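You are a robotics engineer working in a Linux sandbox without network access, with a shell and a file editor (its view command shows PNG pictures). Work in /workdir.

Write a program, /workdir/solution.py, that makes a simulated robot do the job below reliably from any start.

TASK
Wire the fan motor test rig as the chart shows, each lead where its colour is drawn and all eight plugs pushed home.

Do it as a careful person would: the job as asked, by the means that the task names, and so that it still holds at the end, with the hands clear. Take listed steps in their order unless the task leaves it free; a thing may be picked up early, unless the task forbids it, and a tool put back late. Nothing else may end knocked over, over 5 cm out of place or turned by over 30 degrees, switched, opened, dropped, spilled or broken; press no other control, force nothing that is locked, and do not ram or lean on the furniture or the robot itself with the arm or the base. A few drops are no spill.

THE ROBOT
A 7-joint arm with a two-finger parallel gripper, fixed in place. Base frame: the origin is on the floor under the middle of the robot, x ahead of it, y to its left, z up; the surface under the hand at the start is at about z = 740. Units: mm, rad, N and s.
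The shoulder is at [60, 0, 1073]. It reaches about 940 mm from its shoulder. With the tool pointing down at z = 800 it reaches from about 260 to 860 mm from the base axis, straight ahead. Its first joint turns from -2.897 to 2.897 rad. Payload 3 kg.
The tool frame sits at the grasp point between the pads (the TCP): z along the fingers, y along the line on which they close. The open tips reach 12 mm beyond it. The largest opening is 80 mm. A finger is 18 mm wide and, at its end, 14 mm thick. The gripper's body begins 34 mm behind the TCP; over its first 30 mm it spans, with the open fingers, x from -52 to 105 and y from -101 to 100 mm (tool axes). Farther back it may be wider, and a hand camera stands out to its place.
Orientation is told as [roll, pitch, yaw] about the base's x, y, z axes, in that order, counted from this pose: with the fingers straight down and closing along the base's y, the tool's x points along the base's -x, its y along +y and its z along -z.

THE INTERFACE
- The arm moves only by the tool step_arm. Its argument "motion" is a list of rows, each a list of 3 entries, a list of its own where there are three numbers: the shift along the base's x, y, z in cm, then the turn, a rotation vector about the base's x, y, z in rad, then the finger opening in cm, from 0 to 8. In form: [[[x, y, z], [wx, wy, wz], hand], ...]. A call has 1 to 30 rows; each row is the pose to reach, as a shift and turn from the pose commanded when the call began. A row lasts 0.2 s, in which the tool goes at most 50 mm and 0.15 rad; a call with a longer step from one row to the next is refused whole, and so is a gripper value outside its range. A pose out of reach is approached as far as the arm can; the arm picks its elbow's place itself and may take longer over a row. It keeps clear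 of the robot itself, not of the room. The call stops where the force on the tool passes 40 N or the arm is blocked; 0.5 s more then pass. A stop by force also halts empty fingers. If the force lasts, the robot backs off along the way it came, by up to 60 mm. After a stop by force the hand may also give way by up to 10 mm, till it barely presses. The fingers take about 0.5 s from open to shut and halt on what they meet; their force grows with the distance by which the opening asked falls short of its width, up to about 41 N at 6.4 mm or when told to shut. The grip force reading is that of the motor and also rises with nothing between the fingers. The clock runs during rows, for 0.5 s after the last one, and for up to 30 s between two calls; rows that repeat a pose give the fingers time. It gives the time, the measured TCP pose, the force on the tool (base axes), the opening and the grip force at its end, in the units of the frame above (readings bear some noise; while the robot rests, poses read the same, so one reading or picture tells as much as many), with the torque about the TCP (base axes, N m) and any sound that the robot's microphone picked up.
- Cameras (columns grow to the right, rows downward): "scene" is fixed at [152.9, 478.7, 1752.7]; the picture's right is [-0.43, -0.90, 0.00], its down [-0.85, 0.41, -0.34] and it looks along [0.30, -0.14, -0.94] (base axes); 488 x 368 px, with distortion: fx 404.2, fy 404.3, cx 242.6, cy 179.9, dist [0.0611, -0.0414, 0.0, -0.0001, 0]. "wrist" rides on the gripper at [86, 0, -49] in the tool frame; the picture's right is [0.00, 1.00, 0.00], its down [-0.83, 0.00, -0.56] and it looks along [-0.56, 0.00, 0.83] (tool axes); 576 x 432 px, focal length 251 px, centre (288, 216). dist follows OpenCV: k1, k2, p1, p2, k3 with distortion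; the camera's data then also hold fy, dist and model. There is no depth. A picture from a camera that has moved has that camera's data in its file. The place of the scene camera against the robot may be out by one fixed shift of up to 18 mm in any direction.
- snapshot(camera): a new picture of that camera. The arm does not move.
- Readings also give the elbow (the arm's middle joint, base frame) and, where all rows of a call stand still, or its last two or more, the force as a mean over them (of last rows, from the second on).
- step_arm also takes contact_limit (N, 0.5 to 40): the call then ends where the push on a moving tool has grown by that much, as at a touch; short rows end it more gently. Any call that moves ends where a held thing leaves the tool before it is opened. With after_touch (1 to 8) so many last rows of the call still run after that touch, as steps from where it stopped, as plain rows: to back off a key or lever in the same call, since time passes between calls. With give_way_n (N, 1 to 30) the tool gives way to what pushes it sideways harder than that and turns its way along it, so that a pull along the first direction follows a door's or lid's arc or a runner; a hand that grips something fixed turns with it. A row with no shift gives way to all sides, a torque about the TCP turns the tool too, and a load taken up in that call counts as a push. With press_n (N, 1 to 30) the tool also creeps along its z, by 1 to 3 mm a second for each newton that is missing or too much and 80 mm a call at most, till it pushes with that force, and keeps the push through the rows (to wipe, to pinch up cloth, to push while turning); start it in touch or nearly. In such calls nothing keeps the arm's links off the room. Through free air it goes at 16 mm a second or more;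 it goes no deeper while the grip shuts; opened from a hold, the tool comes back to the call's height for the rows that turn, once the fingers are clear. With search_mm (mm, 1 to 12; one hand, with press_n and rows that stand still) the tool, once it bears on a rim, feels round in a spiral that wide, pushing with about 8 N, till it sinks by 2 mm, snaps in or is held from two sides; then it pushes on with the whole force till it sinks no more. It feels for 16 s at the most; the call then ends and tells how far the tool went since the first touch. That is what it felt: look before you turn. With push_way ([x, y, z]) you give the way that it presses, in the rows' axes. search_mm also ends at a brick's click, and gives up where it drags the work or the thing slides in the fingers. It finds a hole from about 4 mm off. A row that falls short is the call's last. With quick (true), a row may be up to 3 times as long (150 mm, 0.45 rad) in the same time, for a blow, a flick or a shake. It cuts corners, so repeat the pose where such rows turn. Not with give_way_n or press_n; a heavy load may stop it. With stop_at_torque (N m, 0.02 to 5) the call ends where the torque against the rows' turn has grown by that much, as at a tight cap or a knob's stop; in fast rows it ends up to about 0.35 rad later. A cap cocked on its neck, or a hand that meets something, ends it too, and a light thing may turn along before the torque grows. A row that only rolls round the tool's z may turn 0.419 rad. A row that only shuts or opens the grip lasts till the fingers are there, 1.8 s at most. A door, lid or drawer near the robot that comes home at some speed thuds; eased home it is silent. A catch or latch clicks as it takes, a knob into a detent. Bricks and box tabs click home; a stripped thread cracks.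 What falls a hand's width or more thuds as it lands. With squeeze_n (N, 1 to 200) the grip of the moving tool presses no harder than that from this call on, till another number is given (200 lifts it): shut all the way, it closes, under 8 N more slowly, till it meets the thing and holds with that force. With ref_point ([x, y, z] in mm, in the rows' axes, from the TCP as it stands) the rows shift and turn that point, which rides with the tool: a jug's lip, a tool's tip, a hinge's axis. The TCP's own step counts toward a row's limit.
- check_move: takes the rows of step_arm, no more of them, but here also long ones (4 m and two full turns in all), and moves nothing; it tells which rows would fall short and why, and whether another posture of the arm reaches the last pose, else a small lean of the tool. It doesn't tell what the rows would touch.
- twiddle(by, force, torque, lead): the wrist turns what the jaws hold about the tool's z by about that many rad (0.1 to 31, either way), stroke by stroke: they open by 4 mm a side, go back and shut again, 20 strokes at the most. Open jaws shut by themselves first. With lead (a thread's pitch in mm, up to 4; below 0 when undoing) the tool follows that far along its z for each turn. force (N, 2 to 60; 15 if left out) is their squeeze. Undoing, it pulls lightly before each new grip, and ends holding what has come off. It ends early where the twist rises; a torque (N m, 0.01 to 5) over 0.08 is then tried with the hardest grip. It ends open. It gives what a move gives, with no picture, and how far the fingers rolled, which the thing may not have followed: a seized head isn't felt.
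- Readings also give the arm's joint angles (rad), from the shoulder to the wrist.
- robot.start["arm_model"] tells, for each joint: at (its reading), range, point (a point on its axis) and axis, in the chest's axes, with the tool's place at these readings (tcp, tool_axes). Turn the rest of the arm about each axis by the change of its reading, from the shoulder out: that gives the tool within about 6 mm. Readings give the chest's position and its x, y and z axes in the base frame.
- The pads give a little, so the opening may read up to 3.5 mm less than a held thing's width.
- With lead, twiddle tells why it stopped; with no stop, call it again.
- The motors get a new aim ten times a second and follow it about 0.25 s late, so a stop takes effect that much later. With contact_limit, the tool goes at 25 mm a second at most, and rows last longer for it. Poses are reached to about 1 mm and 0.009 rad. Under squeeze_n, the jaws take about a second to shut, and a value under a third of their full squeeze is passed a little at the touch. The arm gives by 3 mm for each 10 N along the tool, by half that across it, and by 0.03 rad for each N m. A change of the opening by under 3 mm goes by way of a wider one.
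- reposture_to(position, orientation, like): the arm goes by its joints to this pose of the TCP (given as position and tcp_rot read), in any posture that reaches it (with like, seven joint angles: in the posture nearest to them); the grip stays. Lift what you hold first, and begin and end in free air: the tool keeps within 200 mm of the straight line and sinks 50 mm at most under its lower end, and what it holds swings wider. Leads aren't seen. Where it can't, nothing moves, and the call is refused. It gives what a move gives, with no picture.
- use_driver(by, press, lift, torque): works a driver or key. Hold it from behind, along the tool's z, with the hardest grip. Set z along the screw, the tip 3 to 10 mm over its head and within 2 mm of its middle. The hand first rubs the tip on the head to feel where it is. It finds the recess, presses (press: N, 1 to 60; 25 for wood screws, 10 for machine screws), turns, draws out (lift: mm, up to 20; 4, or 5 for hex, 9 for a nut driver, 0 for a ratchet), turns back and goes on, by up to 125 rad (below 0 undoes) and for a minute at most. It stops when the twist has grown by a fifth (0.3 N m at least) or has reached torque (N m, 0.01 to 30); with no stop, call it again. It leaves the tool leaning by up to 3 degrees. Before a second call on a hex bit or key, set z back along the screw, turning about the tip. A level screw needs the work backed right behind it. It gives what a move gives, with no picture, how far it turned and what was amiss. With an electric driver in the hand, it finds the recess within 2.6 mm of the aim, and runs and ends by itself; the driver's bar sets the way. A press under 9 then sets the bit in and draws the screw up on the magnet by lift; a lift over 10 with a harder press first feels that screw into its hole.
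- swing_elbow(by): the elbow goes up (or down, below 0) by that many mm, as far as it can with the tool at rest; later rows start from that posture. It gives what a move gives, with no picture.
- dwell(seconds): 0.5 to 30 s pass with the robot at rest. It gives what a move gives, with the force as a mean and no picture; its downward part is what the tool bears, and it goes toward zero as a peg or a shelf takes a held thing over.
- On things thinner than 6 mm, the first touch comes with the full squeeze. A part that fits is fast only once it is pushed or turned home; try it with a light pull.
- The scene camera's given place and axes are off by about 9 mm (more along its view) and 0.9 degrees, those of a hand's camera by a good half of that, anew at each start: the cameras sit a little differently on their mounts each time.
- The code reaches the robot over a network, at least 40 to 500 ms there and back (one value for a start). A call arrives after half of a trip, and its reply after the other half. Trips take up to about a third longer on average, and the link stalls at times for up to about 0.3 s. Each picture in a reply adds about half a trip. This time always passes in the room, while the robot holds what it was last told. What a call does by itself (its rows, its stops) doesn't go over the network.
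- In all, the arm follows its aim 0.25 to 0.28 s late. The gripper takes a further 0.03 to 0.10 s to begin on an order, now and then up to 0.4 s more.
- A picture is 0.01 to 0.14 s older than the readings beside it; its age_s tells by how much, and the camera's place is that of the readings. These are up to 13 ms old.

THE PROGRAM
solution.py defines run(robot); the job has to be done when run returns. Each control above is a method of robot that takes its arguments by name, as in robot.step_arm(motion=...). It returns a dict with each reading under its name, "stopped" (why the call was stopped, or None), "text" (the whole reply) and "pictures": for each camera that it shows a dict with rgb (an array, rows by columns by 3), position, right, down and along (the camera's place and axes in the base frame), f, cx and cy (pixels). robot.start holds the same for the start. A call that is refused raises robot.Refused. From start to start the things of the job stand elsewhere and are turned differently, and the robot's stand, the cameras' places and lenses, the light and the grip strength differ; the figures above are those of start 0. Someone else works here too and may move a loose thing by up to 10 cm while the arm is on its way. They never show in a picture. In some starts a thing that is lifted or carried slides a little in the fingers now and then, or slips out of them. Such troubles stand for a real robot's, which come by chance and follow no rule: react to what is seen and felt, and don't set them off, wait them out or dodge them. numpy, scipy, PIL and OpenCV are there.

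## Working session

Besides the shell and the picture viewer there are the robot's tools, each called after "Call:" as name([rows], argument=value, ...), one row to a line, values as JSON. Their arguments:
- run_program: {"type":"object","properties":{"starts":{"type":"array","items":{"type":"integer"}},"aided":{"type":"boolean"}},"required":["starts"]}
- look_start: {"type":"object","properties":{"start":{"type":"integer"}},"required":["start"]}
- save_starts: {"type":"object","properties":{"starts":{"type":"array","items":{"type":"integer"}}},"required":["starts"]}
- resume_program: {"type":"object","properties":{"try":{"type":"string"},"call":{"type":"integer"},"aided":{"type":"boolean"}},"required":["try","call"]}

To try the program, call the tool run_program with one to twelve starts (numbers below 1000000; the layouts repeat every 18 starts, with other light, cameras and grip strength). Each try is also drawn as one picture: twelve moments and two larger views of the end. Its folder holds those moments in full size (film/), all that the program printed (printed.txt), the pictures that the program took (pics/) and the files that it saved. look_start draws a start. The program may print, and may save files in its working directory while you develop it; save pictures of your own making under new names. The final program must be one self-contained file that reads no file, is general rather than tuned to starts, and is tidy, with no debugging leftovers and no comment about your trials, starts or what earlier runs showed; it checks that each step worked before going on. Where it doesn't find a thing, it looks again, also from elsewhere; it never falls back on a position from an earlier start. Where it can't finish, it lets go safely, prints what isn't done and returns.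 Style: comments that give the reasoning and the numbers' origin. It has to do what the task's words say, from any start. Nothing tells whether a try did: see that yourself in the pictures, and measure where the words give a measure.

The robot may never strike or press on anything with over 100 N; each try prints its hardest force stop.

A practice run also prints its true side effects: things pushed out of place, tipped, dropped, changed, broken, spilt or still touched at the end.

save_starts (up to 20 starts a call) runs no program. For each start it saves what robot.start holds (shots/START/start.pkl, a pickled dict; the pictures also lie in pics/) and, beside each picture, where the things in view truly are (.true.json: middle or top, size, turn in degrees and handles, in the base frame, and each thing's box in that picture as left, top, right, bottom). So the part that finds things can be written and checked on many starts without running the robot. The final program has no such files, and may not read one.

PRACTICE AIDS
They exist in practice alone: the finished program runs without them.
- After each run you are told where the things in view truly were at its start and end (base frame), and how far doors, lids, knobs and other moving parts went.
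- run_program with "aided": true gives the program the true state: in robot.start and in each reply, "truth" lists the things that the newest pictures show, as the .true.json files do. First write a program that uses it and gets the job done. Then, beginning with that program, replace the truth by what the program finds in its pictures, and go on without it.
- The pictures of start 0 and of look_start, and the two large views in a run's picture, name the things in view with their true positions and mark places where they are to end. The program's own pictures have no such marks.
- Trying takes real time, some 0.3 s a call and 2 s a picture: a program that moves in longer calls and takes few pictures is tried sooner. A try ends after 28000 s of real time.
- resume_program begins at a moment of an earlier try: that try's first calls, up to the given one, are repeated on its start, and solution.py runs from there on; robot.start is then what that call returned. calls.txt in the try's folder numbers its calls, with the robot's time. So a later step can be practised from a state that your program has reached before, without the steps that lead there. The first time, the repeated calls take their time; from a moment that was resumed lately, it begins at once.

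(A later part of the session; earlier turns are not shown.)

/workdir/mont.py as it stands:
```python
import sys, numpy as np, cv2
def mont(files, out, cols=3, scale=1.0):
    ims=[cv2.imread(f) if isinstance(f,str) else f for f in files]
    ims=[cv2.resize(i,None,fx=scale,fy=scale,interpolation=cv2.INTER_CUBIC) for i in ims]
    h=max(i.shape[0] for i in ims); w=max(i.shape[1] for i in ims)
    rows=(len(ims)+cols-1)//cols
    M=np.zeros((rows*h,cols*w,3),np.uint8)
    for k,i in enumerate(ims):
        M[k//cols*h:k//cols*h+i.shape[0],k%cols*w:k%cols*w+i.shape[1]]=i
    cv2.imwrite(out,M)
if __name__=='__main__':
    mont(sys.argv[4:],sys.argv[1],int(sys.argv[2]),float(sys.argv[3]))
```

View /workdir/v/a.png

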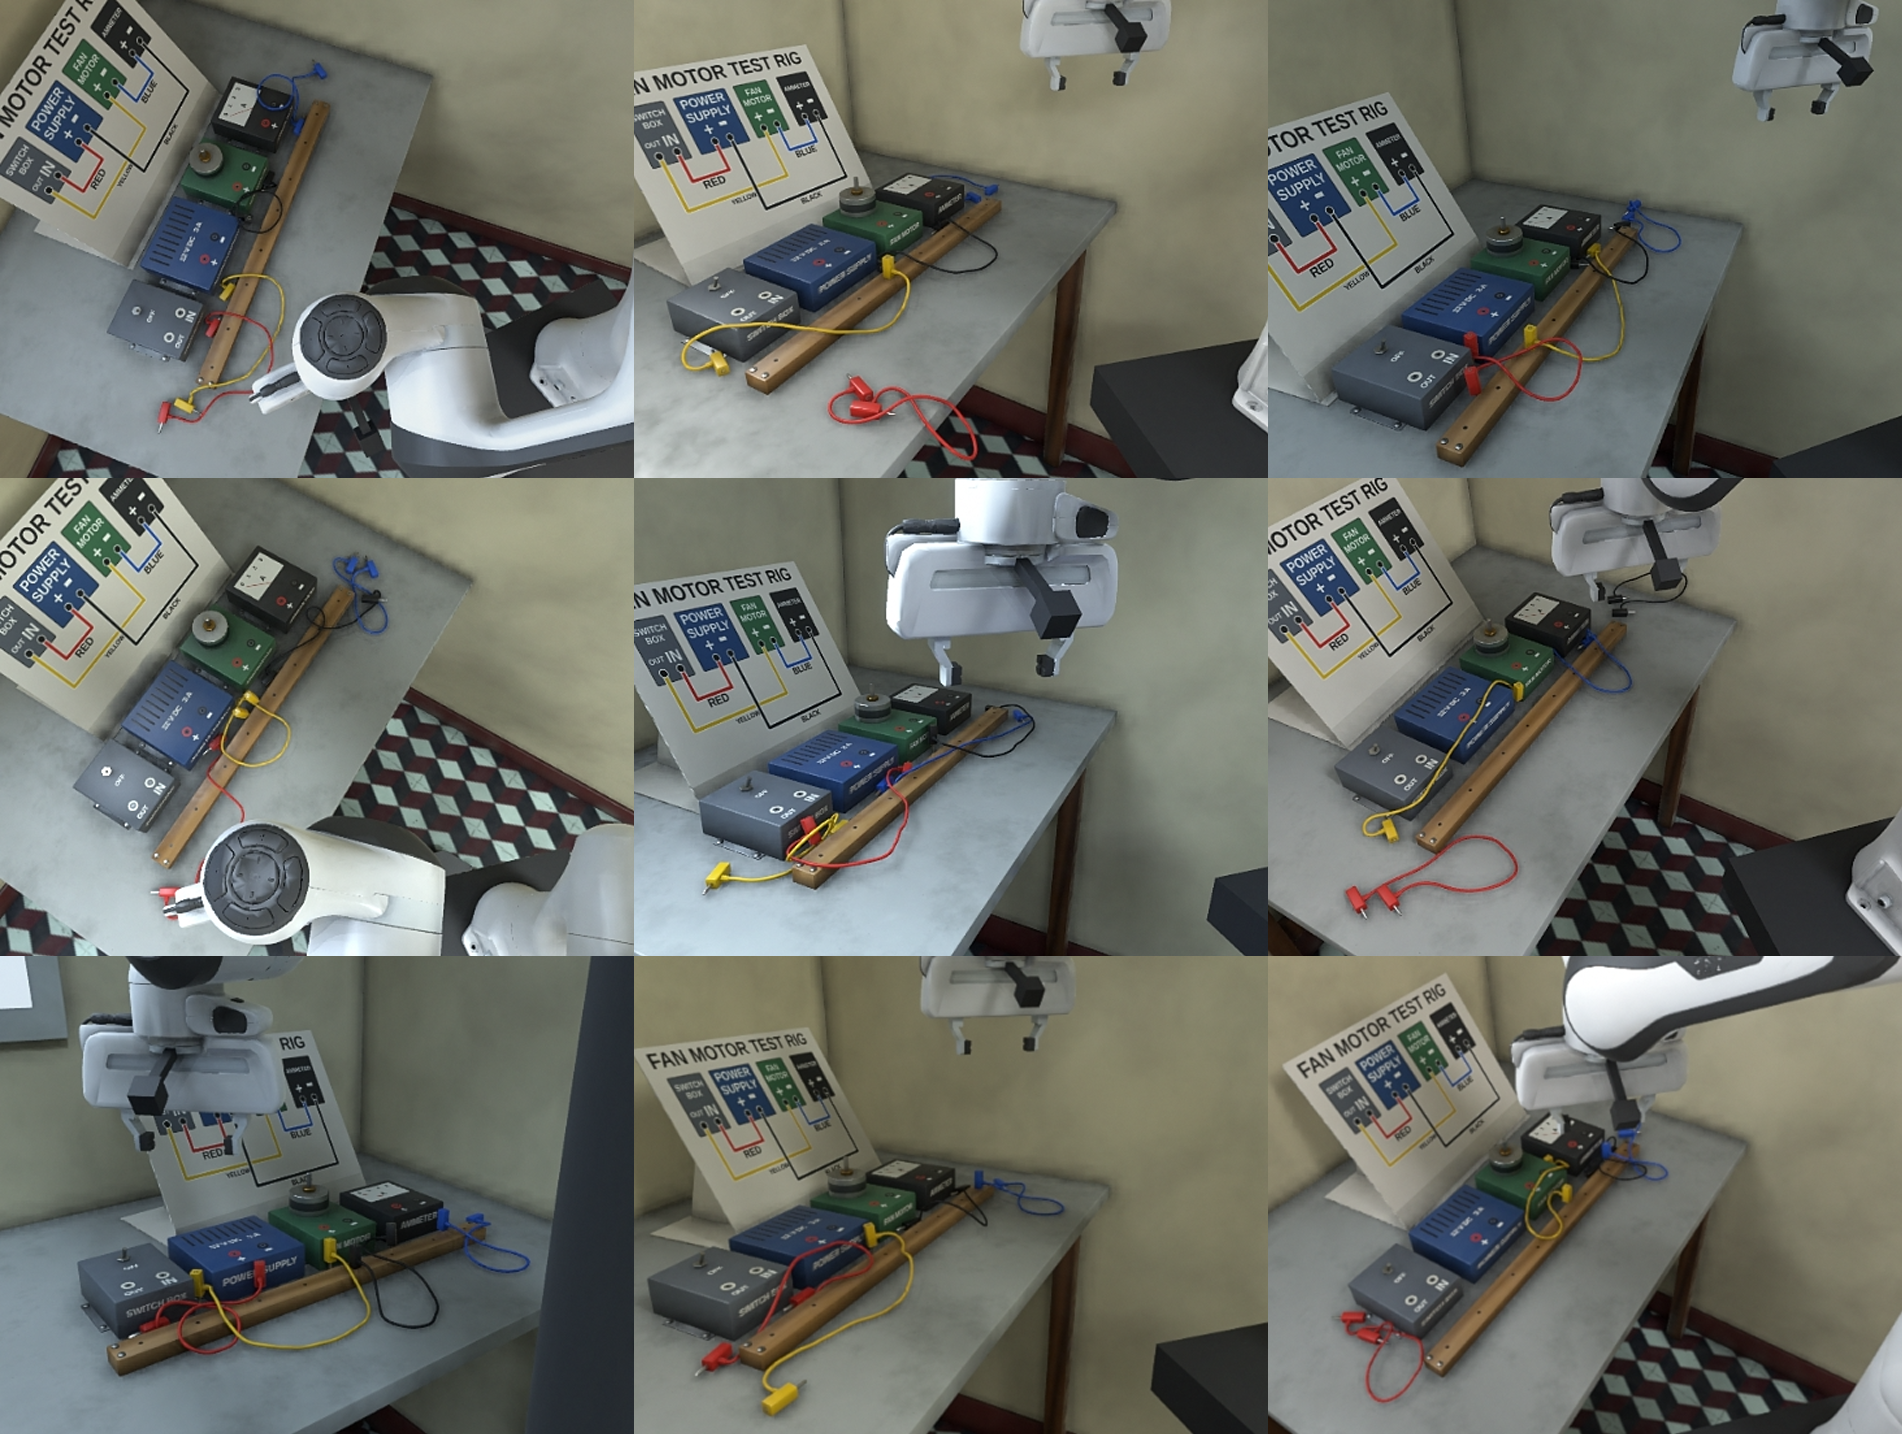

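View /workdir/v/b.png

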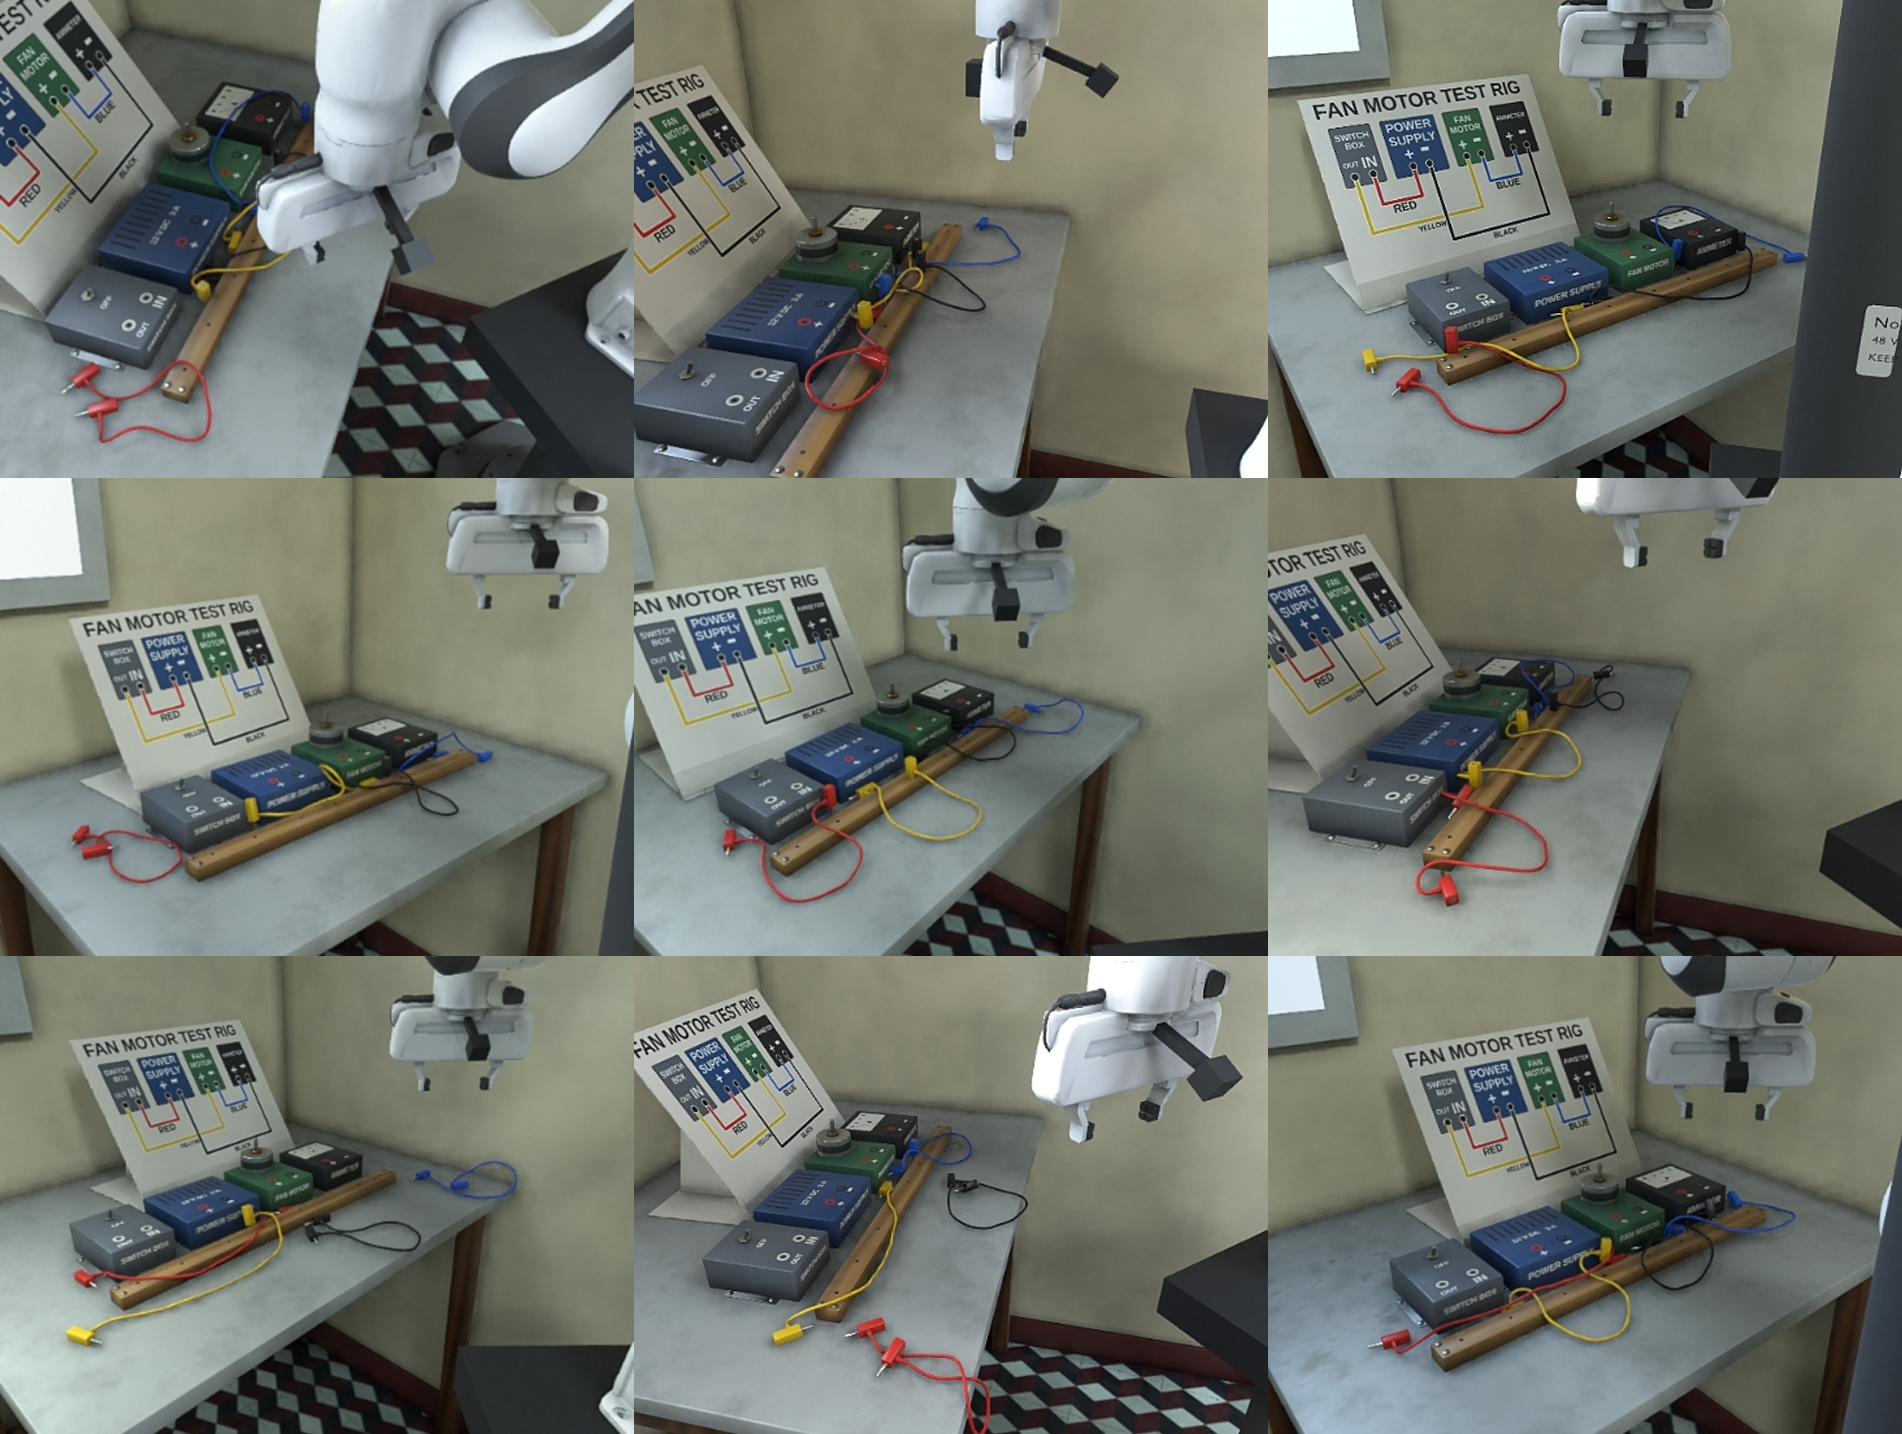

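View /workdir/v/c.png

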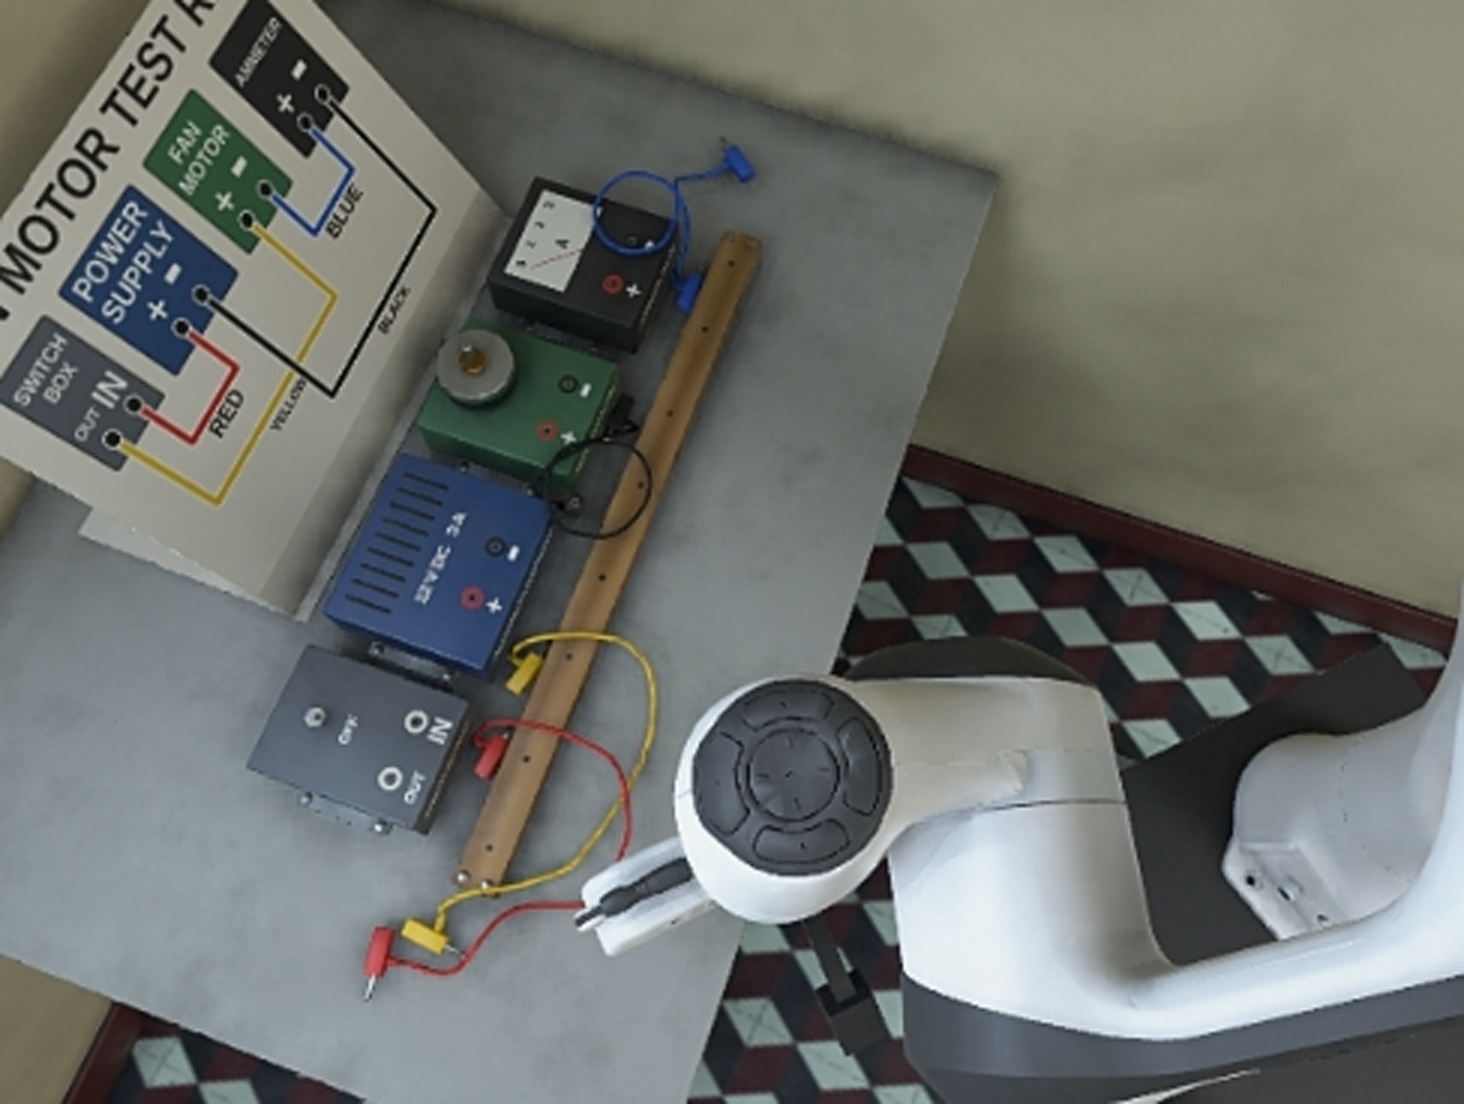

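```bash
cd /workdir; python3 -c "
import json,pickle
for s in range(18):
    st=pickle.load(open(f'shots/{s}/start.pkl','rb'))
    print('== start',s,st['position'],st['tcp_rot'],st['joint angles'],st['chest position'],st['chest axes'], st['pictures']['scene']['position'],st['pictures']['scene']['f'],st['pictures']['wrist']['f'],st['pictures']['wrist']['rgb'].shape, st['pictures']['scene']['rgb'].shape)
    seen={}
    for c in ['scene','wrist']:
        for t in json.load(open(f'shots/{s}/pics/000_{c}.true.json'))['things']:
            seen[(t['name'],tuple(t['centre']))]=t
    for k,t in sorted(seen.items()):
        if 'lead' in t['name']: continue
        print('   ',{a:b for a,b in t.items() if a not in('box','size')})
"
```

```text
== start 0 [211.1, 428.6, 1017.2] [0.0, 0.0, 0.0] [1.216, -0.209, 0.014, 2.454, 0.003, 0.897, 1.229] [0.0, 0.0, 1073.0] [[1.0, -0.0002, 0.0], [0.0002, 1.0, 0.0], [0.0, 0.0, 1.0]] [ 152.9  478.7 1752.7] 404.2 250.7 (432, 576, 3) (368, 488, 3)
    {'name': 'black plug', 'centre': [550.0, 442.0, 766.0], 'yaw': 144.0, 'tilt': 14, 'foot_top_z': [738.0, 795.0]}
    {'name': 'black plug', 'centre': [612.0, 368.0, 747.0], 'yaw': 79.0, 'tilt': 90, 'foot_top_z': [740.0, 754.0]}
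    {'name': 'blue plug', 'centre': [714.0, 253.0, 747.0], 'yaw': -134.0, 'tilt': 90, 'foot_top_z': [739.0, 755.0]}
    {'name': 'blue plug', 'centre': [821.0, 161.0, 747.0], 'yaw': -85.0, 'tilt': 90, 'foot_top_z': [740.0, 755.0]}
    {'name': 'red plug', 'centre': [276.0, 709.0, 747.0], 'yaw': -123.0, 'tilt': 90, 'foot_top_z': [740.0, 754.0]}
    {'name': 'red plug', 'centre': [395.0, 572.0, 747.0], 'yaw': -53.0, 'tilt': 91, 'foot_top_z': [740.0, 755.0]}
    {'name': 'yellow plug', 'centre': [278.0, 662.0, 748.0], 'yaw': -51.0, 'tilt': 90, 'foot_top_z': [740.0, 756.0]}
    {'name': 'yellow plug', 'centre': [446.0, 522.0, 747.0], 'yaw': 28.0, 'tilt': 90, 'foot_top_z': [740.0, 754.0]}
== start 1 [392.1, 144.0, 1049.7] [0.0, 0.0, 0.0] [0.386, -0.559, 0.023, 2.672, 0.014, 1.026, 0.398] [-0.1, 0.1, 1073.1] [[1.0, 0.0, 0.0], [0.0, 1.0, 0.0], [0.0, 0.0, 1.0]] [-353.2  534.4 1218.8] 443.3 250.7 (432, 576, 3) (368, 488, 3)
    {'name': 'black plug', 'centre': [471.0, 433.0, 749.0], 'yaw': 137.0, 'tilt': 75, 'foot_top_z': [735.0, 762.0]}
    {'name': 'black plug', 'centre': [583.0, 322.0, 752.0], 'yaw': -137.0, 'tilt': 90, 'foot_top_z': [740.0, 765.0]}
    {'name': 'blue plug', 'centre': [718.0, 225.0, 747.0], 'yaw': -68.0, 'tilt': 90, 'foot_top_z': [739.0, 755.0]}
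    {'name': 'blue plug', 'centre': [753.0, 165.0, 747.0], 'yaw': -139.0, 'tilt': 90, 'foot_top_z': [740.0, 754.0]}
    {'name': 'red plug', 'centre': [152.0, 494.0, 747.0], 'yaw': 136.0, 'tilt': 90, 'foot_top_z': [740.0, 754.0]}
    {'name': 'red plug', 'centre': [192.0, 514.0, 748.0], 'yaw': 113.0, 'tilt': 90, 'foot_top_z': [740.0, 757.0]}
    {'name': 'yellow plug', 'centre': [287.0, 681.0, 747.0], 'yaw': 98.0, 'tilt': 90, 'foot_top_z': [740.0, 754.0]}
    {'name': 'yellow plug', 'centre': [409.0, 436.0, 770.0], 'yaw': -45.0, 'tilt': 0, 'foot_top_z': [744.0, 796.0]}
== start 2 [449.0, 9.1, 1058.8] [0.0, 0.0, 0.0] [0.021, -0.473, 0.002, 2.583, 0.0, 1.033, 0.023] [-0.0, 0.1, 1073.1] [[1.0, 0.0, 0.0], [0.0, 1.0, 0.0], [0.0, 0.0, 1.0]] [-186.5  578.2 1264.5] 420.3 250.7 (432, 576, 3) (368, 488, 3)
    {'name': 'black plug', 'centre': [657.0, 267.0, 748.0], 'yaw': -120.0, 'tilt': 91, 'foot_top_z': [740.0, 755.0]}
    {'name': 'black plug', 'centre': [768.0, 125.0, 747.0], 'yaw': -177.0, 'tilt': 90, 'foot_top_z': [740.0, 754.0]}
    {'name': 'blue plug', 'centre': [796.0, 92.0, 747.0], 'yaw': 17.0, 'tilt': 90, 'foot_top_z': [740.0, 754.0]}
    {'name': 'blue plug', 'centre': [840.0, 65.0, 754.0], 'yaw': -163.0, 'tilt': 70, 'foot_top_z': [734.0, 774.0]}
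    {'name': 'red plug', 'centre': [379.0, 509.0, 769.0], 'yaw': 75.0, 'tilt': 9, 'foot_top_z': [742.0, 796.0]}
    {'name': 'red plug', 'centre': [443.0, 504.0, 771.0], 'yaw': -153.0, 'tilt': 0, 'foot_top_z': [745.0, 797.0]}
    {'name': 'yellow plug', 'centre': [429.0, 416.0, 770.0], 'yaw': -45.0, 'tilt': 0, 'foot_top_z': [744.0, 796.0]}
    {'name': 'yellow plug', 'centre': [685.0, 219.0, 747.0], 'yaw': -156.0, 'tilt': 90, 'foot_top_z': [740.0, 754.0]}
== start 3 [200.7, 350.3, 1078.9] [0.0, 0.0, 0.0] [1.171, -0.534, 0.017, 2.578, 0.01, 1.1, 1.182] [-0.1, 0.1, 1073.0] [[1.0, -0.0002, 0.0], [0.0002, 1.0, 0.0], [0.0, 0.0, 1.0]] [ 191.4  313.7 1733.8] 428.1 250.7 (432, 576, 3) (368, 488, 3)
    {'name': 'black plug', 'centre': [593.0, 302.0, 747.0], 'yaw': -144.0, 'tilt': 90, 'foot_top_z': [740.0, 754.0]}
    {'name': 'black plug', 'centre': [705.0, 67.0, 753.0], 'yaw': -131.0, 'tilt': 104, 'foot_top_z': [739.0, 767.0]}
    {'name': 'blue plug', 'centre': [780.0, 61.0, 748.0], 'yaw': 97.0, 'tilt': 90, 'foot_top_z': [740.0, 756.0]}
    {'name': 'blue plug', 'centre': [800.0, 92.0, 749.0], 'yaw': 53.0, 'tilt': 90, 'foot_top_z': [740.0, 757.0]}
    {'name': 'red plug', 'centre': [244.0, 557.0, 748.0], 'yaw': 167.0, 'tilt': 90, 'foot_top_z': [740.0, 756.0]}
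    {'name': 'red plug', 'centre': [476.0, 431.0, 747.0], 'yaw': 26.0, 'tilt': 90, 'foot_top_z': [740.0, 754.0]}
    {'name': 'yellow plug', 'centre': [527.0, 371.0, 764.0], 'yaw': 113.0, 'tilt': 24, 'foot_top_z': [737.0, 791.0]}
    {'name': 'yellow plug', 'centre': [546.0, 346.0, 773.0], 'yaw': 107.0, 'tilt': 16, 'foot_top_z': [746.0, 801.0]}
== start 4 [155.3, 519.1, 1038.7] [0.0, 0.0, 0.0] [1.379, -0.024, 0.01, 2.185, 0.0, 0.981, 1.389] [-0.0, -0.1, 1073.1] [[1.0, -0.0002, 0.0], [0.0002, 1.0, 0.0], [0.0, 0.0, 1.0]] [-322.3  721.7 1199.1] 459.8 250.7 (432, 576, 3) (368, 488, 3)
    {'name': 'black plug', 'centre': [605.0, 442.0, 766.0], 'yaw': -89.0, 'tilt': 6, 'foot_top_z': [739.0, 794.0]}
    {'name': 'black plug', 'centre': [756.0, 254.0, 747.0], 'yaw': 124.0, 'tilt': 90, 'foot_top_z': [740.0, 754.0]}
    {'name': 'blue plug', 'centre': [490.0, 555.0, 749.0], 'yaw': -128.0, 'tilt': 90, 'foot_top_z': [740.0, 759.0]}
    {'name': 'blue plug', 'centre': [705.0, 223.0, 747.0], 'yaw': 73.0, 'tilt': 90, 'foot_top_z': [740.0, 754.0]}
    {'name': 'red plug', 'centre': [359.0, 681.0, 763.0], 'yaw': -161.0, 'tilt': 26, 'foot_top_z': [735.0, 791.0]}
    {'name': 'red plug', 'centre': [537.0, 512.0, 753.0], 'yaw': 118.0, 'tilt': 89, 'foot_top_z': [746.0, 761.0]}
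    {'name': 'yellow plug', 'centre': [327.0, 792.0, 747.0], 'yaw': -116.0, 'tilt': 90, 'foot_top_z': [740.0, 755.0]}
    {'name': 'yellow plug', 'centre': [402.0, 638.0, 747.0], 'yaw': -110.0, 'tilt': 90, 'foot_top_z': [740.0, 754.0]}
== start 5 [379.2, 302.7, 1075.9] [0.0, 0.0, 0.0] [0.738, -0.326, 0.019, 2.409, 0.007, 1.059, 0.754] [0.0, -0.1, 1073.1] [[1.0, -0.0002, 0.0], [0.0002, 1.0, 0.0], [0.0, 0.0, 1.0]] [-230.5  536.5 1477.8] 444.4 250.7 (432, 576, 3) (368, 488, 3)
    {'name': 'black plug', 'centre': [788.0, 161.0, 747.0], 'yaw': -26.0, 'tilt': 90, 'foot_top_z': [740.0, 754.0]}
    {'name': 'black plug', 'centre': [843.0, 155.0, 747.0], 'yaw': 170.0, 'tilt': 90, 'foot_top_z': [740.0, 754.0]}
    {'name': 'blue plug', 'centre': [680.0, 356.0, 750.0], 'yaw': -65.0, 'tilt': 90, 'foot_top_z': [740.0, 761.0]}
    {'name': 'blue plug', 'centre': [699.0, 271.0, 752.0], 'yaw': -155.0, 'tilt': 87, 'foot_top_z': [739.0, 766.0]}
    {'name': 'red plug', 'centre': [226.0, 674.0, 747.0], 'yaw': 102.0, 'tilt': 90, 'foot_top_z': [740.0, 754.0]}
    {'name': 'red plug', 'centre': [233.0, 714.0, 747.0], 'yaw': -67.0, 'tilt': 90, 'foot_top_z': [740.0, 755.0]}
    {'name': 'yellow plug', 'centre': [347.0, 681.0, 747.0], 'yaw': -76.0, 'tilt': 90, 'foot_top_z': [740.0, 754.0]}
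    {'name': 'yellow plug', 'centre': [565.0, 442.0, 766.0], 'yaw': 117.0, 'tilt': 9, 'foot_top_z': [739.0, 794.0]}
== start 6 [265.7, 466.4, 1000.4] [0.0, 0.0, 0.0] [1.15, -0.026, 0.005, 2.295, 0.0, 0.873, 1.155] [-0.1, 0.1, 1073.0] [[1.0, -0.0002, 0.0], [0.0002, 1.0, 0.0], [0.0, 0.0, 1.0]] [-350.6  237.2 1183.9] 497.6 250.7 (432, 576, 3) (368, 488, 3)
    {'name': 'black plug', 'centre': [471.0, 303.0, 770.0], 'yaw': -45.0, 'tilt': 0, 'foot_top_z': [744.0, 796.0]}
    {'name': 'black plug', 'centre': [563.0, 262.0, 767.0], 'yaw': 171.0, 'tilt': 15, 'foot_top_z': [739.0, 795.0]}
    {'name': 'blue plug', 'centre': [628.0, 174.0, 770.0], 'yaw': -45.0, 'tilt': 0, 'foot_top_z': [744.0, 796.0]}
    {'name': 'blue plug', 'centre': [709.0, 120.0, 748.0], 'yaw': -130.0, 'tilt': 90, 'foot_top_z': [740.0, 756.0]}
    {'name': 'red plug', 'centre': [294.0, 541.0, 747.0], 'yaw': -129.0, 'tilt': 90, 'foot_top_z': [740.0, 754.0]}
    {'name': 'red plug', 'centre': [405.0, 429.0, 766.0], 'yaw': -74.0, 'tilt': 1, 'foot_top_z': [740.0, 792.0]}
    {'name': 'yellow plug', 'centre': [372.0, 500.0, 766.0], 'yaw': -5.0, 'tilt': 3, 'foot_top_z': [740.0, 793.0]}
    {'name': 'yellow plug', 'centre': [494.0, 342.0, 766.0], 'yaw': -48.0, 'tilt': 5, 'foot_top_z': [739.0, 793.0]}
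== start 7 [419.5, 318.4, 1059.2] [0.0, 0.0, 0.0] [0.721, -0.187, 0.005, 2.313, 0.002, 1.016, 0.724] [-0.2, 0.1, 1073.0] [[1.0, 0.0, 0.0], [0.0, 1.0, 0.0], [0.0, 0.0, 1.0]] [-340.7  622.9 1160.7] 461.4 250.7 (432, 576, 3) (368, 488, 3)
    {'name': 'black plug', 'centre': [569.0, 409.0, 747.0], 'yaw': 25.0, 'tilt': 90, 'foot_top_z': [740.0, 754.0]}
    {'name': 'black plug', 'centre': [702.0, 273.0, 748.0], 'yaw': -147.0, 'tilt': 90, 'foot_top_z': [740.0, 755.0]}
    {'name': 'blue plug', 'centre': [671.0, 245.0, 770.0], 'yaw': -45.0, 'tilt': 0, 'foot_top_z': [744.0, 796.0]}
    {'name': 'blue plug', 'centre': [713.0, 181.0, 747.0], 'yaw': 86.0, 'tilt': 90, 'foot_top_z': [740.0, 754.0]}
    {'name': 'red plug', 'centre': [273.0, 699.0, 747.0], 'yaw': 80.0, 'tilt': 90, 'foot_top_z': [740.0, 754.0]}
    {'name': 'red plug', 'centre': [373.0, 602.0, 747.0], 'yaw': -138.0, 'tilt': 90, 'foot_top_z': [740.0, 754.0]}
    {'name': 'yellow plug', 'centre': [198.0, 631.0, 747.0], 'yaw': -124.0, 'tilt': 90, 'foot_top_z': [740.0, 754.0]}
    {'name': 'yellow plug', 'centre': [494.0, 483.0, 766.0], 'yaw': 7.0, 'tilt': 7, 'foot_top_z': [739.0, 794.0]}
== start 8 [413.4, 253.7, 1093.9] [0.0, 0.0, 0.0] [0.607, -0.358, 0.014, 2.391, 0.005, 1.11, 0.618] [0.1, -0.1, 1073.0] [[1.0, 0.0, 0.0], [0.0, 1.0, 0.0], [0.0, 0.0, 1.0]] [-144.2  413.8 1499.1] 434.5 250.7 (432, 576, 3) (368, 488, 3)
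    {'name': 'black plug', 'centre': [718.0, 180.0, 748.0], 'yaw': -10.0, 'tilt': 91, 'foot_top_z': [740.0, 755.0]}
    {'name': 'black plug', 'centre': [774.0, 127.0, 747.0], 'yaw': 178.0, 'tilt': 90, 'foot_top_z': [740.0, 754.0]}
    {'name': 'blue plug', 'centre': [730.0, 148.0, 770.0], 'yaw': -45.0, 'tilt': 3, 'foot_top_z': [743.0, 797.0]}
    {'name': 'blue plug', 'centre': [824.0, 72.0, 747.0], 'yaw': 161.0, 'tilt': 90, 'foot_top_z': [740.0, 754.0]}
    {'name': 'red plug', 'centre': [410.0, 603.0, 747.0], 'yaw': -34.0, 'tilt': 90, 'foot_top_z': [740.0, 754.0]}
    {'name': 'red plug', 'centre': [451.0, 648.0, 747.0], 'yaw': -16.0, 'tilt': 90, 'foot_top_z': [740.0, 754.0]}
    {'name': 'yellow plug', 'centre': [626.0, 261.0, 770.0], 'yaw': 138.0, 'tilt': 0, 'foot_top_z': [744.0, 796.0]}
    {'name': 'yellow plug', 'centre': [723.0, 268.0, 766.0], 'yaw': 30.0, 'tilt': 7, 'foot_top_z': [739.0, 793.0]}
== start 9 [168.5, 414.2, 1004.5] [0.0, 0.0, 0.0] [1.316, -0.271, 0.0, 2.552, 0.0, 0.859, 1.316] [0.0, -0.1, 1072.9] [[1.0, -0.0002, 0.0], [0.0002, 1.0, 0.0], [0.0, 0.0, 1.0]] [-209.4  666.6 1495. ] 495.4 250.7 (432, 576, 3) (368, 488, 3)
    {'name': 'black plug', 'centre': [378.0, 523.0, 749.0], 'yaw': -103.0, 'tilt': 86, 'foot_top_z': [739.0, 760.0]}
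    {'name': 'black plug', 'centre': [550.0, 329.0, 770.0], 'yaw': 20.0, 'tilt': 2, 'foot_top_z': [744.0, 796.0]}
    {'name': 'blue plug', 'centre': [497.0, 399.0, 751.0], 'yaw': 113.0, 'tilt': 84, 'foot_top_z': [740.0, 761.0]}
    {'name': 'blue plug', 'centre': [647.0, 238.0, 770.0], 'yaw': 95.0, 'tilt': 0, 'foot_top_z': [744.0, 796.0]}
    {'name': 'red plug', 'centre': [248.0, 719.0, 747.0], 'yaw': -17.0, 'tilt': 90, 'foot_top_z': [740.0, 754.0]}
    {'name': 'red plug', 'centre': [298.0, 725.0, 748.0], 'yaw': -159.0, 'tilt': 90, 'foot_top_z': [740.0, 756.0]}
    {'name': 'yellow plug', 'centre': [352.0, 542.0, 766.0], 'yaw': 117.0, 'tilt': 12, 'foot_top_z': [738.0, 794.0]}
    {'name': 'yellow plug', 'centre': [444.0, 460.0, 747.0], 'yaw': 57.0, 'tilt': 90, 'foot_top_z': [740.0, 754.0]}
== start 10 [395.5, -162.4, 1025.4] [0.0, 0.0, 0.0] [-0.284, -0.492, -0.164, 2.683, -0.096, 0.948, -0.375] [0.0, -0.1, 1072.7] [[1.0, 0.0, 0.0], [0.0, 1.0, 0.0], [0.0, 0.0, 1.0]] [ 285.2  520.5 1229.1] 462.8 250.7 (432, 576, 3) (368, 488, 3)
    {'name': 'black plug', 'centre': [548.0, -291.0, 770.0], 'yaw': -90.0, 'tilt': 0, 'foot_top_z': [744.0, 796.0]}
    {'name': 'black plug', 'centre': [577.0, -336.0, 770.0], 'yaw': 74.0, 'tilt': 1, 'foot_top_z': [744.0, 796.0]}
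    {'name': 'blue plug', 'centre': [502.0, -524.0, 747.0], 'yaw': 173.0, 'tilt': 90, 'foot_top_z': [740.0, 755.0]}
    {'name': 'blue plug', 'centre': [588.0, -215.0, 766.0], 'yaw': 78.0, 'tilt': 7, 'foot_top_z': [739.0, 794.0]}
    {'name': 'red plug', 'centre': [542.0, -55.0, 771.0], 'yaw': 23.0, 'tilt': 84, 'foot_top_z': [760.0, 781.0]}
    {'name': 'red plug', 'centre': [591.0, -184.0, 747.0], 'yaw': 61.0, 'tilt': 90, 'foot_top_z': [740.0, 754.0]}
    {'name': 'yellow plug', 'centre': [582.0, -128.0, 769.0], 'yaw': 82.0, 'tilt': 4, 'foot_top_z': [742.0, 796.0]}
    {'name': 'yellow plug', 'centre': [585.0, -403.0, 747.0], 'yaw': -3.0, 'tilt': 90, 'foot_top_z': [740.0, 754.0]}
== start 11 [357.1, 319.2, 1073.5] [0.0, 0.0, 0.0] [0.82, -0.337, 0.002, 2.424, 0.0, 1.054, 0.822] [0.1, -0.1, 1073.0] [[1.0, -0.0002, 0.0], [0.0002, 1.0, 0.0], [0.0, 0.0, 1.0]] [-419.9  245.2 1238.7] 497.6 250.7 (432, 576, 3) (368, 488, 3)
    {'name': 'black plug', 'centre': [443.0, 390.0, 747.0], 'yaw': 30.0, 'tilt': 90, 'foot_top_z': [740.0, 754.0]}
    {'name': 'black plug', 'centre': [661.0, 167.0, 766.0], 'yaw': -63.0, 'tilt': 3, 'foot_top_z': [740.0, 793.0]}
    {'name': 'blue plug', 'centre': [613.0, 284.0, 766.0], 'yaw': 130.0, 'tilt': 8, 'foot_top_z': [739.0, 794.0]}
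    {'name': 'blue plug', 'centre': [679.0, 70.0, 747.0], 'yaw': 30.0, 'tilt': 90, 'foot_top_z': [740.0, 754.0]}
    {'name': 'red plug', 'centre': [198.0, 591.0, 747.0], 'yaw': 70.0, 'tilt': 90, 'foot_top_z': [740.0, 754.0]}
    {'name': 'red plug', 'centre': [259.0, 548.0, 770.0], 'yaw': 11.0, 'tilt': 2, 'foot_top_z': [743.0, 796.0]}
    {'name': 'yellow plug', 'centre': [237.0, 656.0, 747.0], 'yaw': -47.0, 'tilt': 90, 'foot_top_z': [740.0, 754.0]}
    {'name': 'yellow plug', 'centre': [404.0, 429.0, 749.0], 'yaw': -151.0, 'tilt': 90, 'foot_top_z': [740.0, 757.0]}
== start 12 [482.9, 83.4, 1094.1] [0.0, 0.0, -0.002] [0.595, -0.4, -0.365, 2.4, -0.155, 1.122, 0.325] [-0.0, 0.0, 1073.2] [[1.0, -0.0002, 0.0], [0.0002, 1.0, 0.0], [0.0, 0.0, 1.0]] [-392.5  311.5 1214.7] 490.1 250.7 (432, 576, 3) (368, 488, 3)
    {'name': 'black plug', 'centre': [604.0, 346.0, 766.0], 'yaw': -5.0, 'tilt': 10, 'foot_top_z': [738.0, 794.0]}
    {'name': 'black plug', 'centre': [638.0, 243.0, 770.0], 'yaw': -20.0, 'tilt': 2, 'foot_top_z': [743.0, 796.0]}
    {'name': 'blue plug', 'centre': [767.0, 138.0, 747.0], 'yaw': 36.0, 'tilt': 90, 'foot_top_z': [739.0, 755.0]}
    {'name': 'blue plug', 'centre': [789.0, 45.0, 747.0], 'yaw': -127.0, 'tilt': 90, 'foot_top_z': [740.0, 754.0]}
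    {'name': 'red plug', 'centre': [388.0, 666.0, 747.0], 'yaw': -136.0, 'tilt': 90, 'foot_top_z': [740.0, 754.0]}
    {'name': 'red plug', 'centre': [418.0, 707.0, 747.0], 'yaw': -74.0, 'tilt': 90, 'foot_top_z': [740.0, 754.0]}
    {'name': 'yellow plug', 'centre': [468.0, 463.0, 763.0], 'yaw': 162.0, 'tilt': 20, 'foot_top_z': [734.0, 792.0]}
    {'name': 'yellow plug', 'centre': [623.0, 281.0, 747.0], 'yaw': -47.0, 'tilt': 90, 'foot_top_z': [740.0, 754.0]}
== start 13 [379.3, 302.7, 1041.4] [0.0, 0.0, 0.0] [0.756, -0.288, 0.003, 2.464, 0.002, 0.965, 0.759] [-0.1, -0.1, 1073.1] [[1.0, 0.0, 0.0], [0.0, 1.0, 0.0], [0.0, 0.0, 1.0]] [-266.4  423.8 1249.9] 414.4 250.7 (432, 576, 3) (368, 488, 3)
    {'name': 'black plug', 'centre': [591.0, 391.0, 754.0], 'yaw': 121.0, 'tilt': 91, 'foot_top_z': [746.0, 761.0]}
    {'name': 'black plug', 'centre': [703.0, 321.0, 766.0], 'yaw': -94.0, 'tilt': 7, 'foot_top_z': [738.0, 793.0]}
    {'name': 'blue plug', 'centre': [687.0, 285.0, 750.0], 'yaw': -131.0, 'tilt': 90, 'foot_top_z': [740.0, 760.0]}
    {'name': 'blue plug', 'centre': [790.0, 114.0, 747.0], 'yaw': 139.0, 'tilt': 90, 'foot_top_z': [738.0, 756.0]}
    {'name': 'red plug', 'centre': [392.0, 665.0, 747.0], 'yaw': 87.0, 'tilt': 90, 'foot_top_z': [740.0, 754.0]}
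    {'name': 'red plug', 'centre': [450.0, 535.0, 766.0], 'yaw': -134.0, 'tilt': 4, 'foot_top_z': [739.0, 793.0]}
    {'name': 'yellow plug', 'centre': [494.0, 484.0, 749.0], 'yaw': -131.0, 'tilt': 88, 'foot_top_z': [739.0, 758.0]}
    {'name': 'yellow plug', 'centre': [515.0, 401.0, 770.0], 'yaw': -45.0, 'tilt': 0, 'foot_top_z': [744.0, 796.0]}
== start 14 [230.8, 423.1, 1092.0] [0.0, 0.0, 0.0] [1.18, -0.29, 0.007, 2.332, 0.002, 1.101, 1.187] [-0.1, 0.1, 1072.9] [[1.0, -0.0002, 0.0], [0.0002, 1.0, 0.0], [0.0, 0.0, 1.0]] [-204.   774.4 1171.6] 445.0 250.7 (432, 576, 3) (368, 488, 3)
    {'name': 'black plug', 'centre': [628.0, 358.0, 770.0], 'yaw': -45.0, 'tilt': 0, 'foot_top_z': [744.0, 796.0]}
    {'name': 'black plug', 'centre': [786.0, 162.0, 747.0], 'yaw': 162.0, 'tilt': 90, 'foot_top_z': [740.0, 754.0]}
    {'name': 'blue plug', 'centre': [669.0, 374.0, 748.0], 'yaw': -122.0, 'tilt': 90, 'foot_top_z': [740.0, 755.0]}
    {'name': 'red plug', 'centre': [292.0, 667.0, 747.0], 'yaw': -101.0, 'tilt': 90, 'foot_top_z': [740.0, 754.0]}
    {'name': 'red plug', 'centre': [438.0, 604.0, 753.0], 'yaw': 169.0, 'tilt': 67, 'foot_top_z': [733.0, 773.0]}
    {'name': 'yellow plug', 'centre': [454.0, 574.0, 770.0], 'yaw': 133.0, 'tilt': 1, 'foot_top_z': [744.0, 796.0]}
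    {'name': 'yellow plug', 'centre': [583.0, 447.0, 769.0], 'yaw': 118.0, 'tilt': 5, 'foot_top_z': [742.0, 796.0]}
== start 15 [454.0, 171.1, 1002.5] [0.0, 0.0, 0.0] [0.408, -0.262, 0.002, 2.55, 0.0, 0.853, 0.41] [-0.1, 0.2, 1073.0] [[1.0, 0.0, 0.0], [0.0, 1.0, 0.0], [0.0, 0.0, 1.0]] [-374.8  387.3 1206. ] 418.7 250.7 (432, 576, 3) (368, 488, 3)
    {'name': 'black plug', 'centre': [440.0, 387.0, 747.0], 'yaw': 92.0, 'tilt': 90, 'foot_top_z': [740.0, 754.0]}
    {'name': 'black plug', 'centre': [493.0, 381.0, 747.0], 'yaw': 11.0, 'tilt': 90, 'foot_top_z': [740.0, 754.0]}
    {'name': 'blue plug', 'centre': [654.0, 82.0, 747.0], 'yaw': -164.0, 'tilt': 90, 'foot_top_z': [738.0, 757.0]}
    {'name': 'blue plug', 'centre': [698.0, 156.0, 747.0], 'yaw': 132.0, 'tilt': 90, 'foot_top_z': [740.0, 754.0]}
    {'name': 'red plug', 'centre': [319.0, 719.0, 747.0], 'yaw': -71.0, 'tilt': 90, 'foot_top_z': [740.0, 754.0]}
    {'name': 'red plug', 'centre': [530.0, 443.0, 748.0], 'yaw': -166.0, 'tilt': 90, 'foot_top_z': [740.0, 756.0]}
    {'name': 'yellow plug', 'centre': [189.0, 674.0, 747.0], 'yaw': 145.0, 'tilt': 90, 'foot_top_z': [740.0, 754.0]}
    {'name': 'yellow plug', 'centre': [465.0, 496.0, 768.0], 'yaw': 56.0, 'tilt': 15, 'foot_top_z': [740.0, 795.0]}
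== start 16 [130.0, 398.8, 1040.2] [0.0, 0.0, 0.0] [1.367, -0.398, 0.03, 2.569, 0.014, 0.97, 1.386] [-0.1, -0.1, 1073.0] [[1.0, -0.0002, 0.0], [0.0002, 1.0, 0.0], [0.0, 0.0, 1.0]] [-240.6  811.7 1266.7] 434.0 250.7 (432, 576, 3) (368, 488, 3)
    {'name': 'black plug', 'centre': [520.0, 331.0, 755.0], 'yaw': 161.0, 'tilt': 65, 'foot_top_z': [732.0, 779.0]}
    {'name': 'black plug', 'centre': [558.0, 329.0, 747.0], 'yaw': 38.0, 'tilt': 90, 'foot_top_z': [740.0, 754.0]}
    {'name': 'blue plug', 'centre': [644.0, 405.0, 752.0], 'yaw': 149.0, 'tilt': 99, 'foot_top_z': [741.0, 764.0]}
    {'name': 'blue plug', 'centre': [685.0, 343.0, 766.0], 'yaw': 31.0, 'tilt': 7, 'foot_top_z': [739.0, 793.0]}
    {'name': 'red plug', 'centre': [218.0, 622.0, 749.0], 'yaw': -39.0, 'tilt': 78, 'foot_top_z': [736.0, 762.0]}
    {'name': 'red plug', 'centre': [280.0, 630.0, 748.0], 'yaw': 175.0, 'tilt': 90, 'foot_top_z': [740.0, 756.0]}
    {'name': 'yellow plug', 'centre': [332.0, 707.0, 747.0], 'yaw': -160.0, 'tilt': 90, 'foot_top_z': [740.0, 754.0]}
    {'name': 'yellow plug', 'centre': [595.0, 451.0, 747.0], 'yaw': -134.0, 'tilt': 90, 'foot_top_z': [740.0, 754.0]}
== start 17 [462.4, 181.5, 1010.4] [0.0, 0.0, 0.0] [0.417, -0.239, 0.007, 2.505, 0.002, 0.876, 0.422] [0.1, -0.0, 1072.9] [[1.0, 0.0, 0.0], [0.0, 1.0, 0.0], [0.0, 0.0, 1.0]] [-349.4  261.7 1272.1] 497.6 250.7 (432, 576, 3) (368, 488, 3)
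    {'name': 'black plug', 'centre': [561.0, 274.0, 748.0], 'yaw': -151.0, 'tilt': 90, 'foot_top_z': [740.0, 756.0]}
    {'name': 'black plug', 'centre': [658.0, 172.0, 762.0], 'yaw': -175.0, 'tilt': 28, 'foot_top_z': [734.0, 790.0]}
    {'name': 'blue plug', 'centre': [626.0, 240.0, 747.0], 'yaw': -21.0, 'tilt': 90, 'foot_top_z': [740.0, 754.0]}
    {'name': 'blue plug', 'centre': [732.0, 113.0, 750.0], 'yaw': 64.0, 'tilt': 68, 'foot_top_z': [731.0, 769.0]}
    {'name': 'red plug', 'centre': [287.0, 592.0, 747.0], 'yaw': 35.0, 'tilt': 90, 'foot_top_z': [740.0, 754.0]}
    {'name': 'red plug', 'centre': [522.0, 316.0, 747.0], 'yaw': -155.0, 'tilt': 90, 'foot_top_z': [740.0, 754.0]}
    {'name': 'yellow plug', 'centre': [378.0, 445.0, 748.0], 'yaw': 21.0, 'tilt': 91, 'foot_top_z': [740.0, 755.0]}
    {'name': 'yellow plug', 'centre': [498.0, 341.0, 766.0], 'yaw': -165.0, 'tilt': 6, 'foot_top_z': [739.0, 793.0]}
```

```bash
cd /workdir; python3 mont.py v/a.png 3 1.1 shots/{0,1,2,3,4,5,6,7,8}/pics/000_wrist.png
```

```text
(no output)
```

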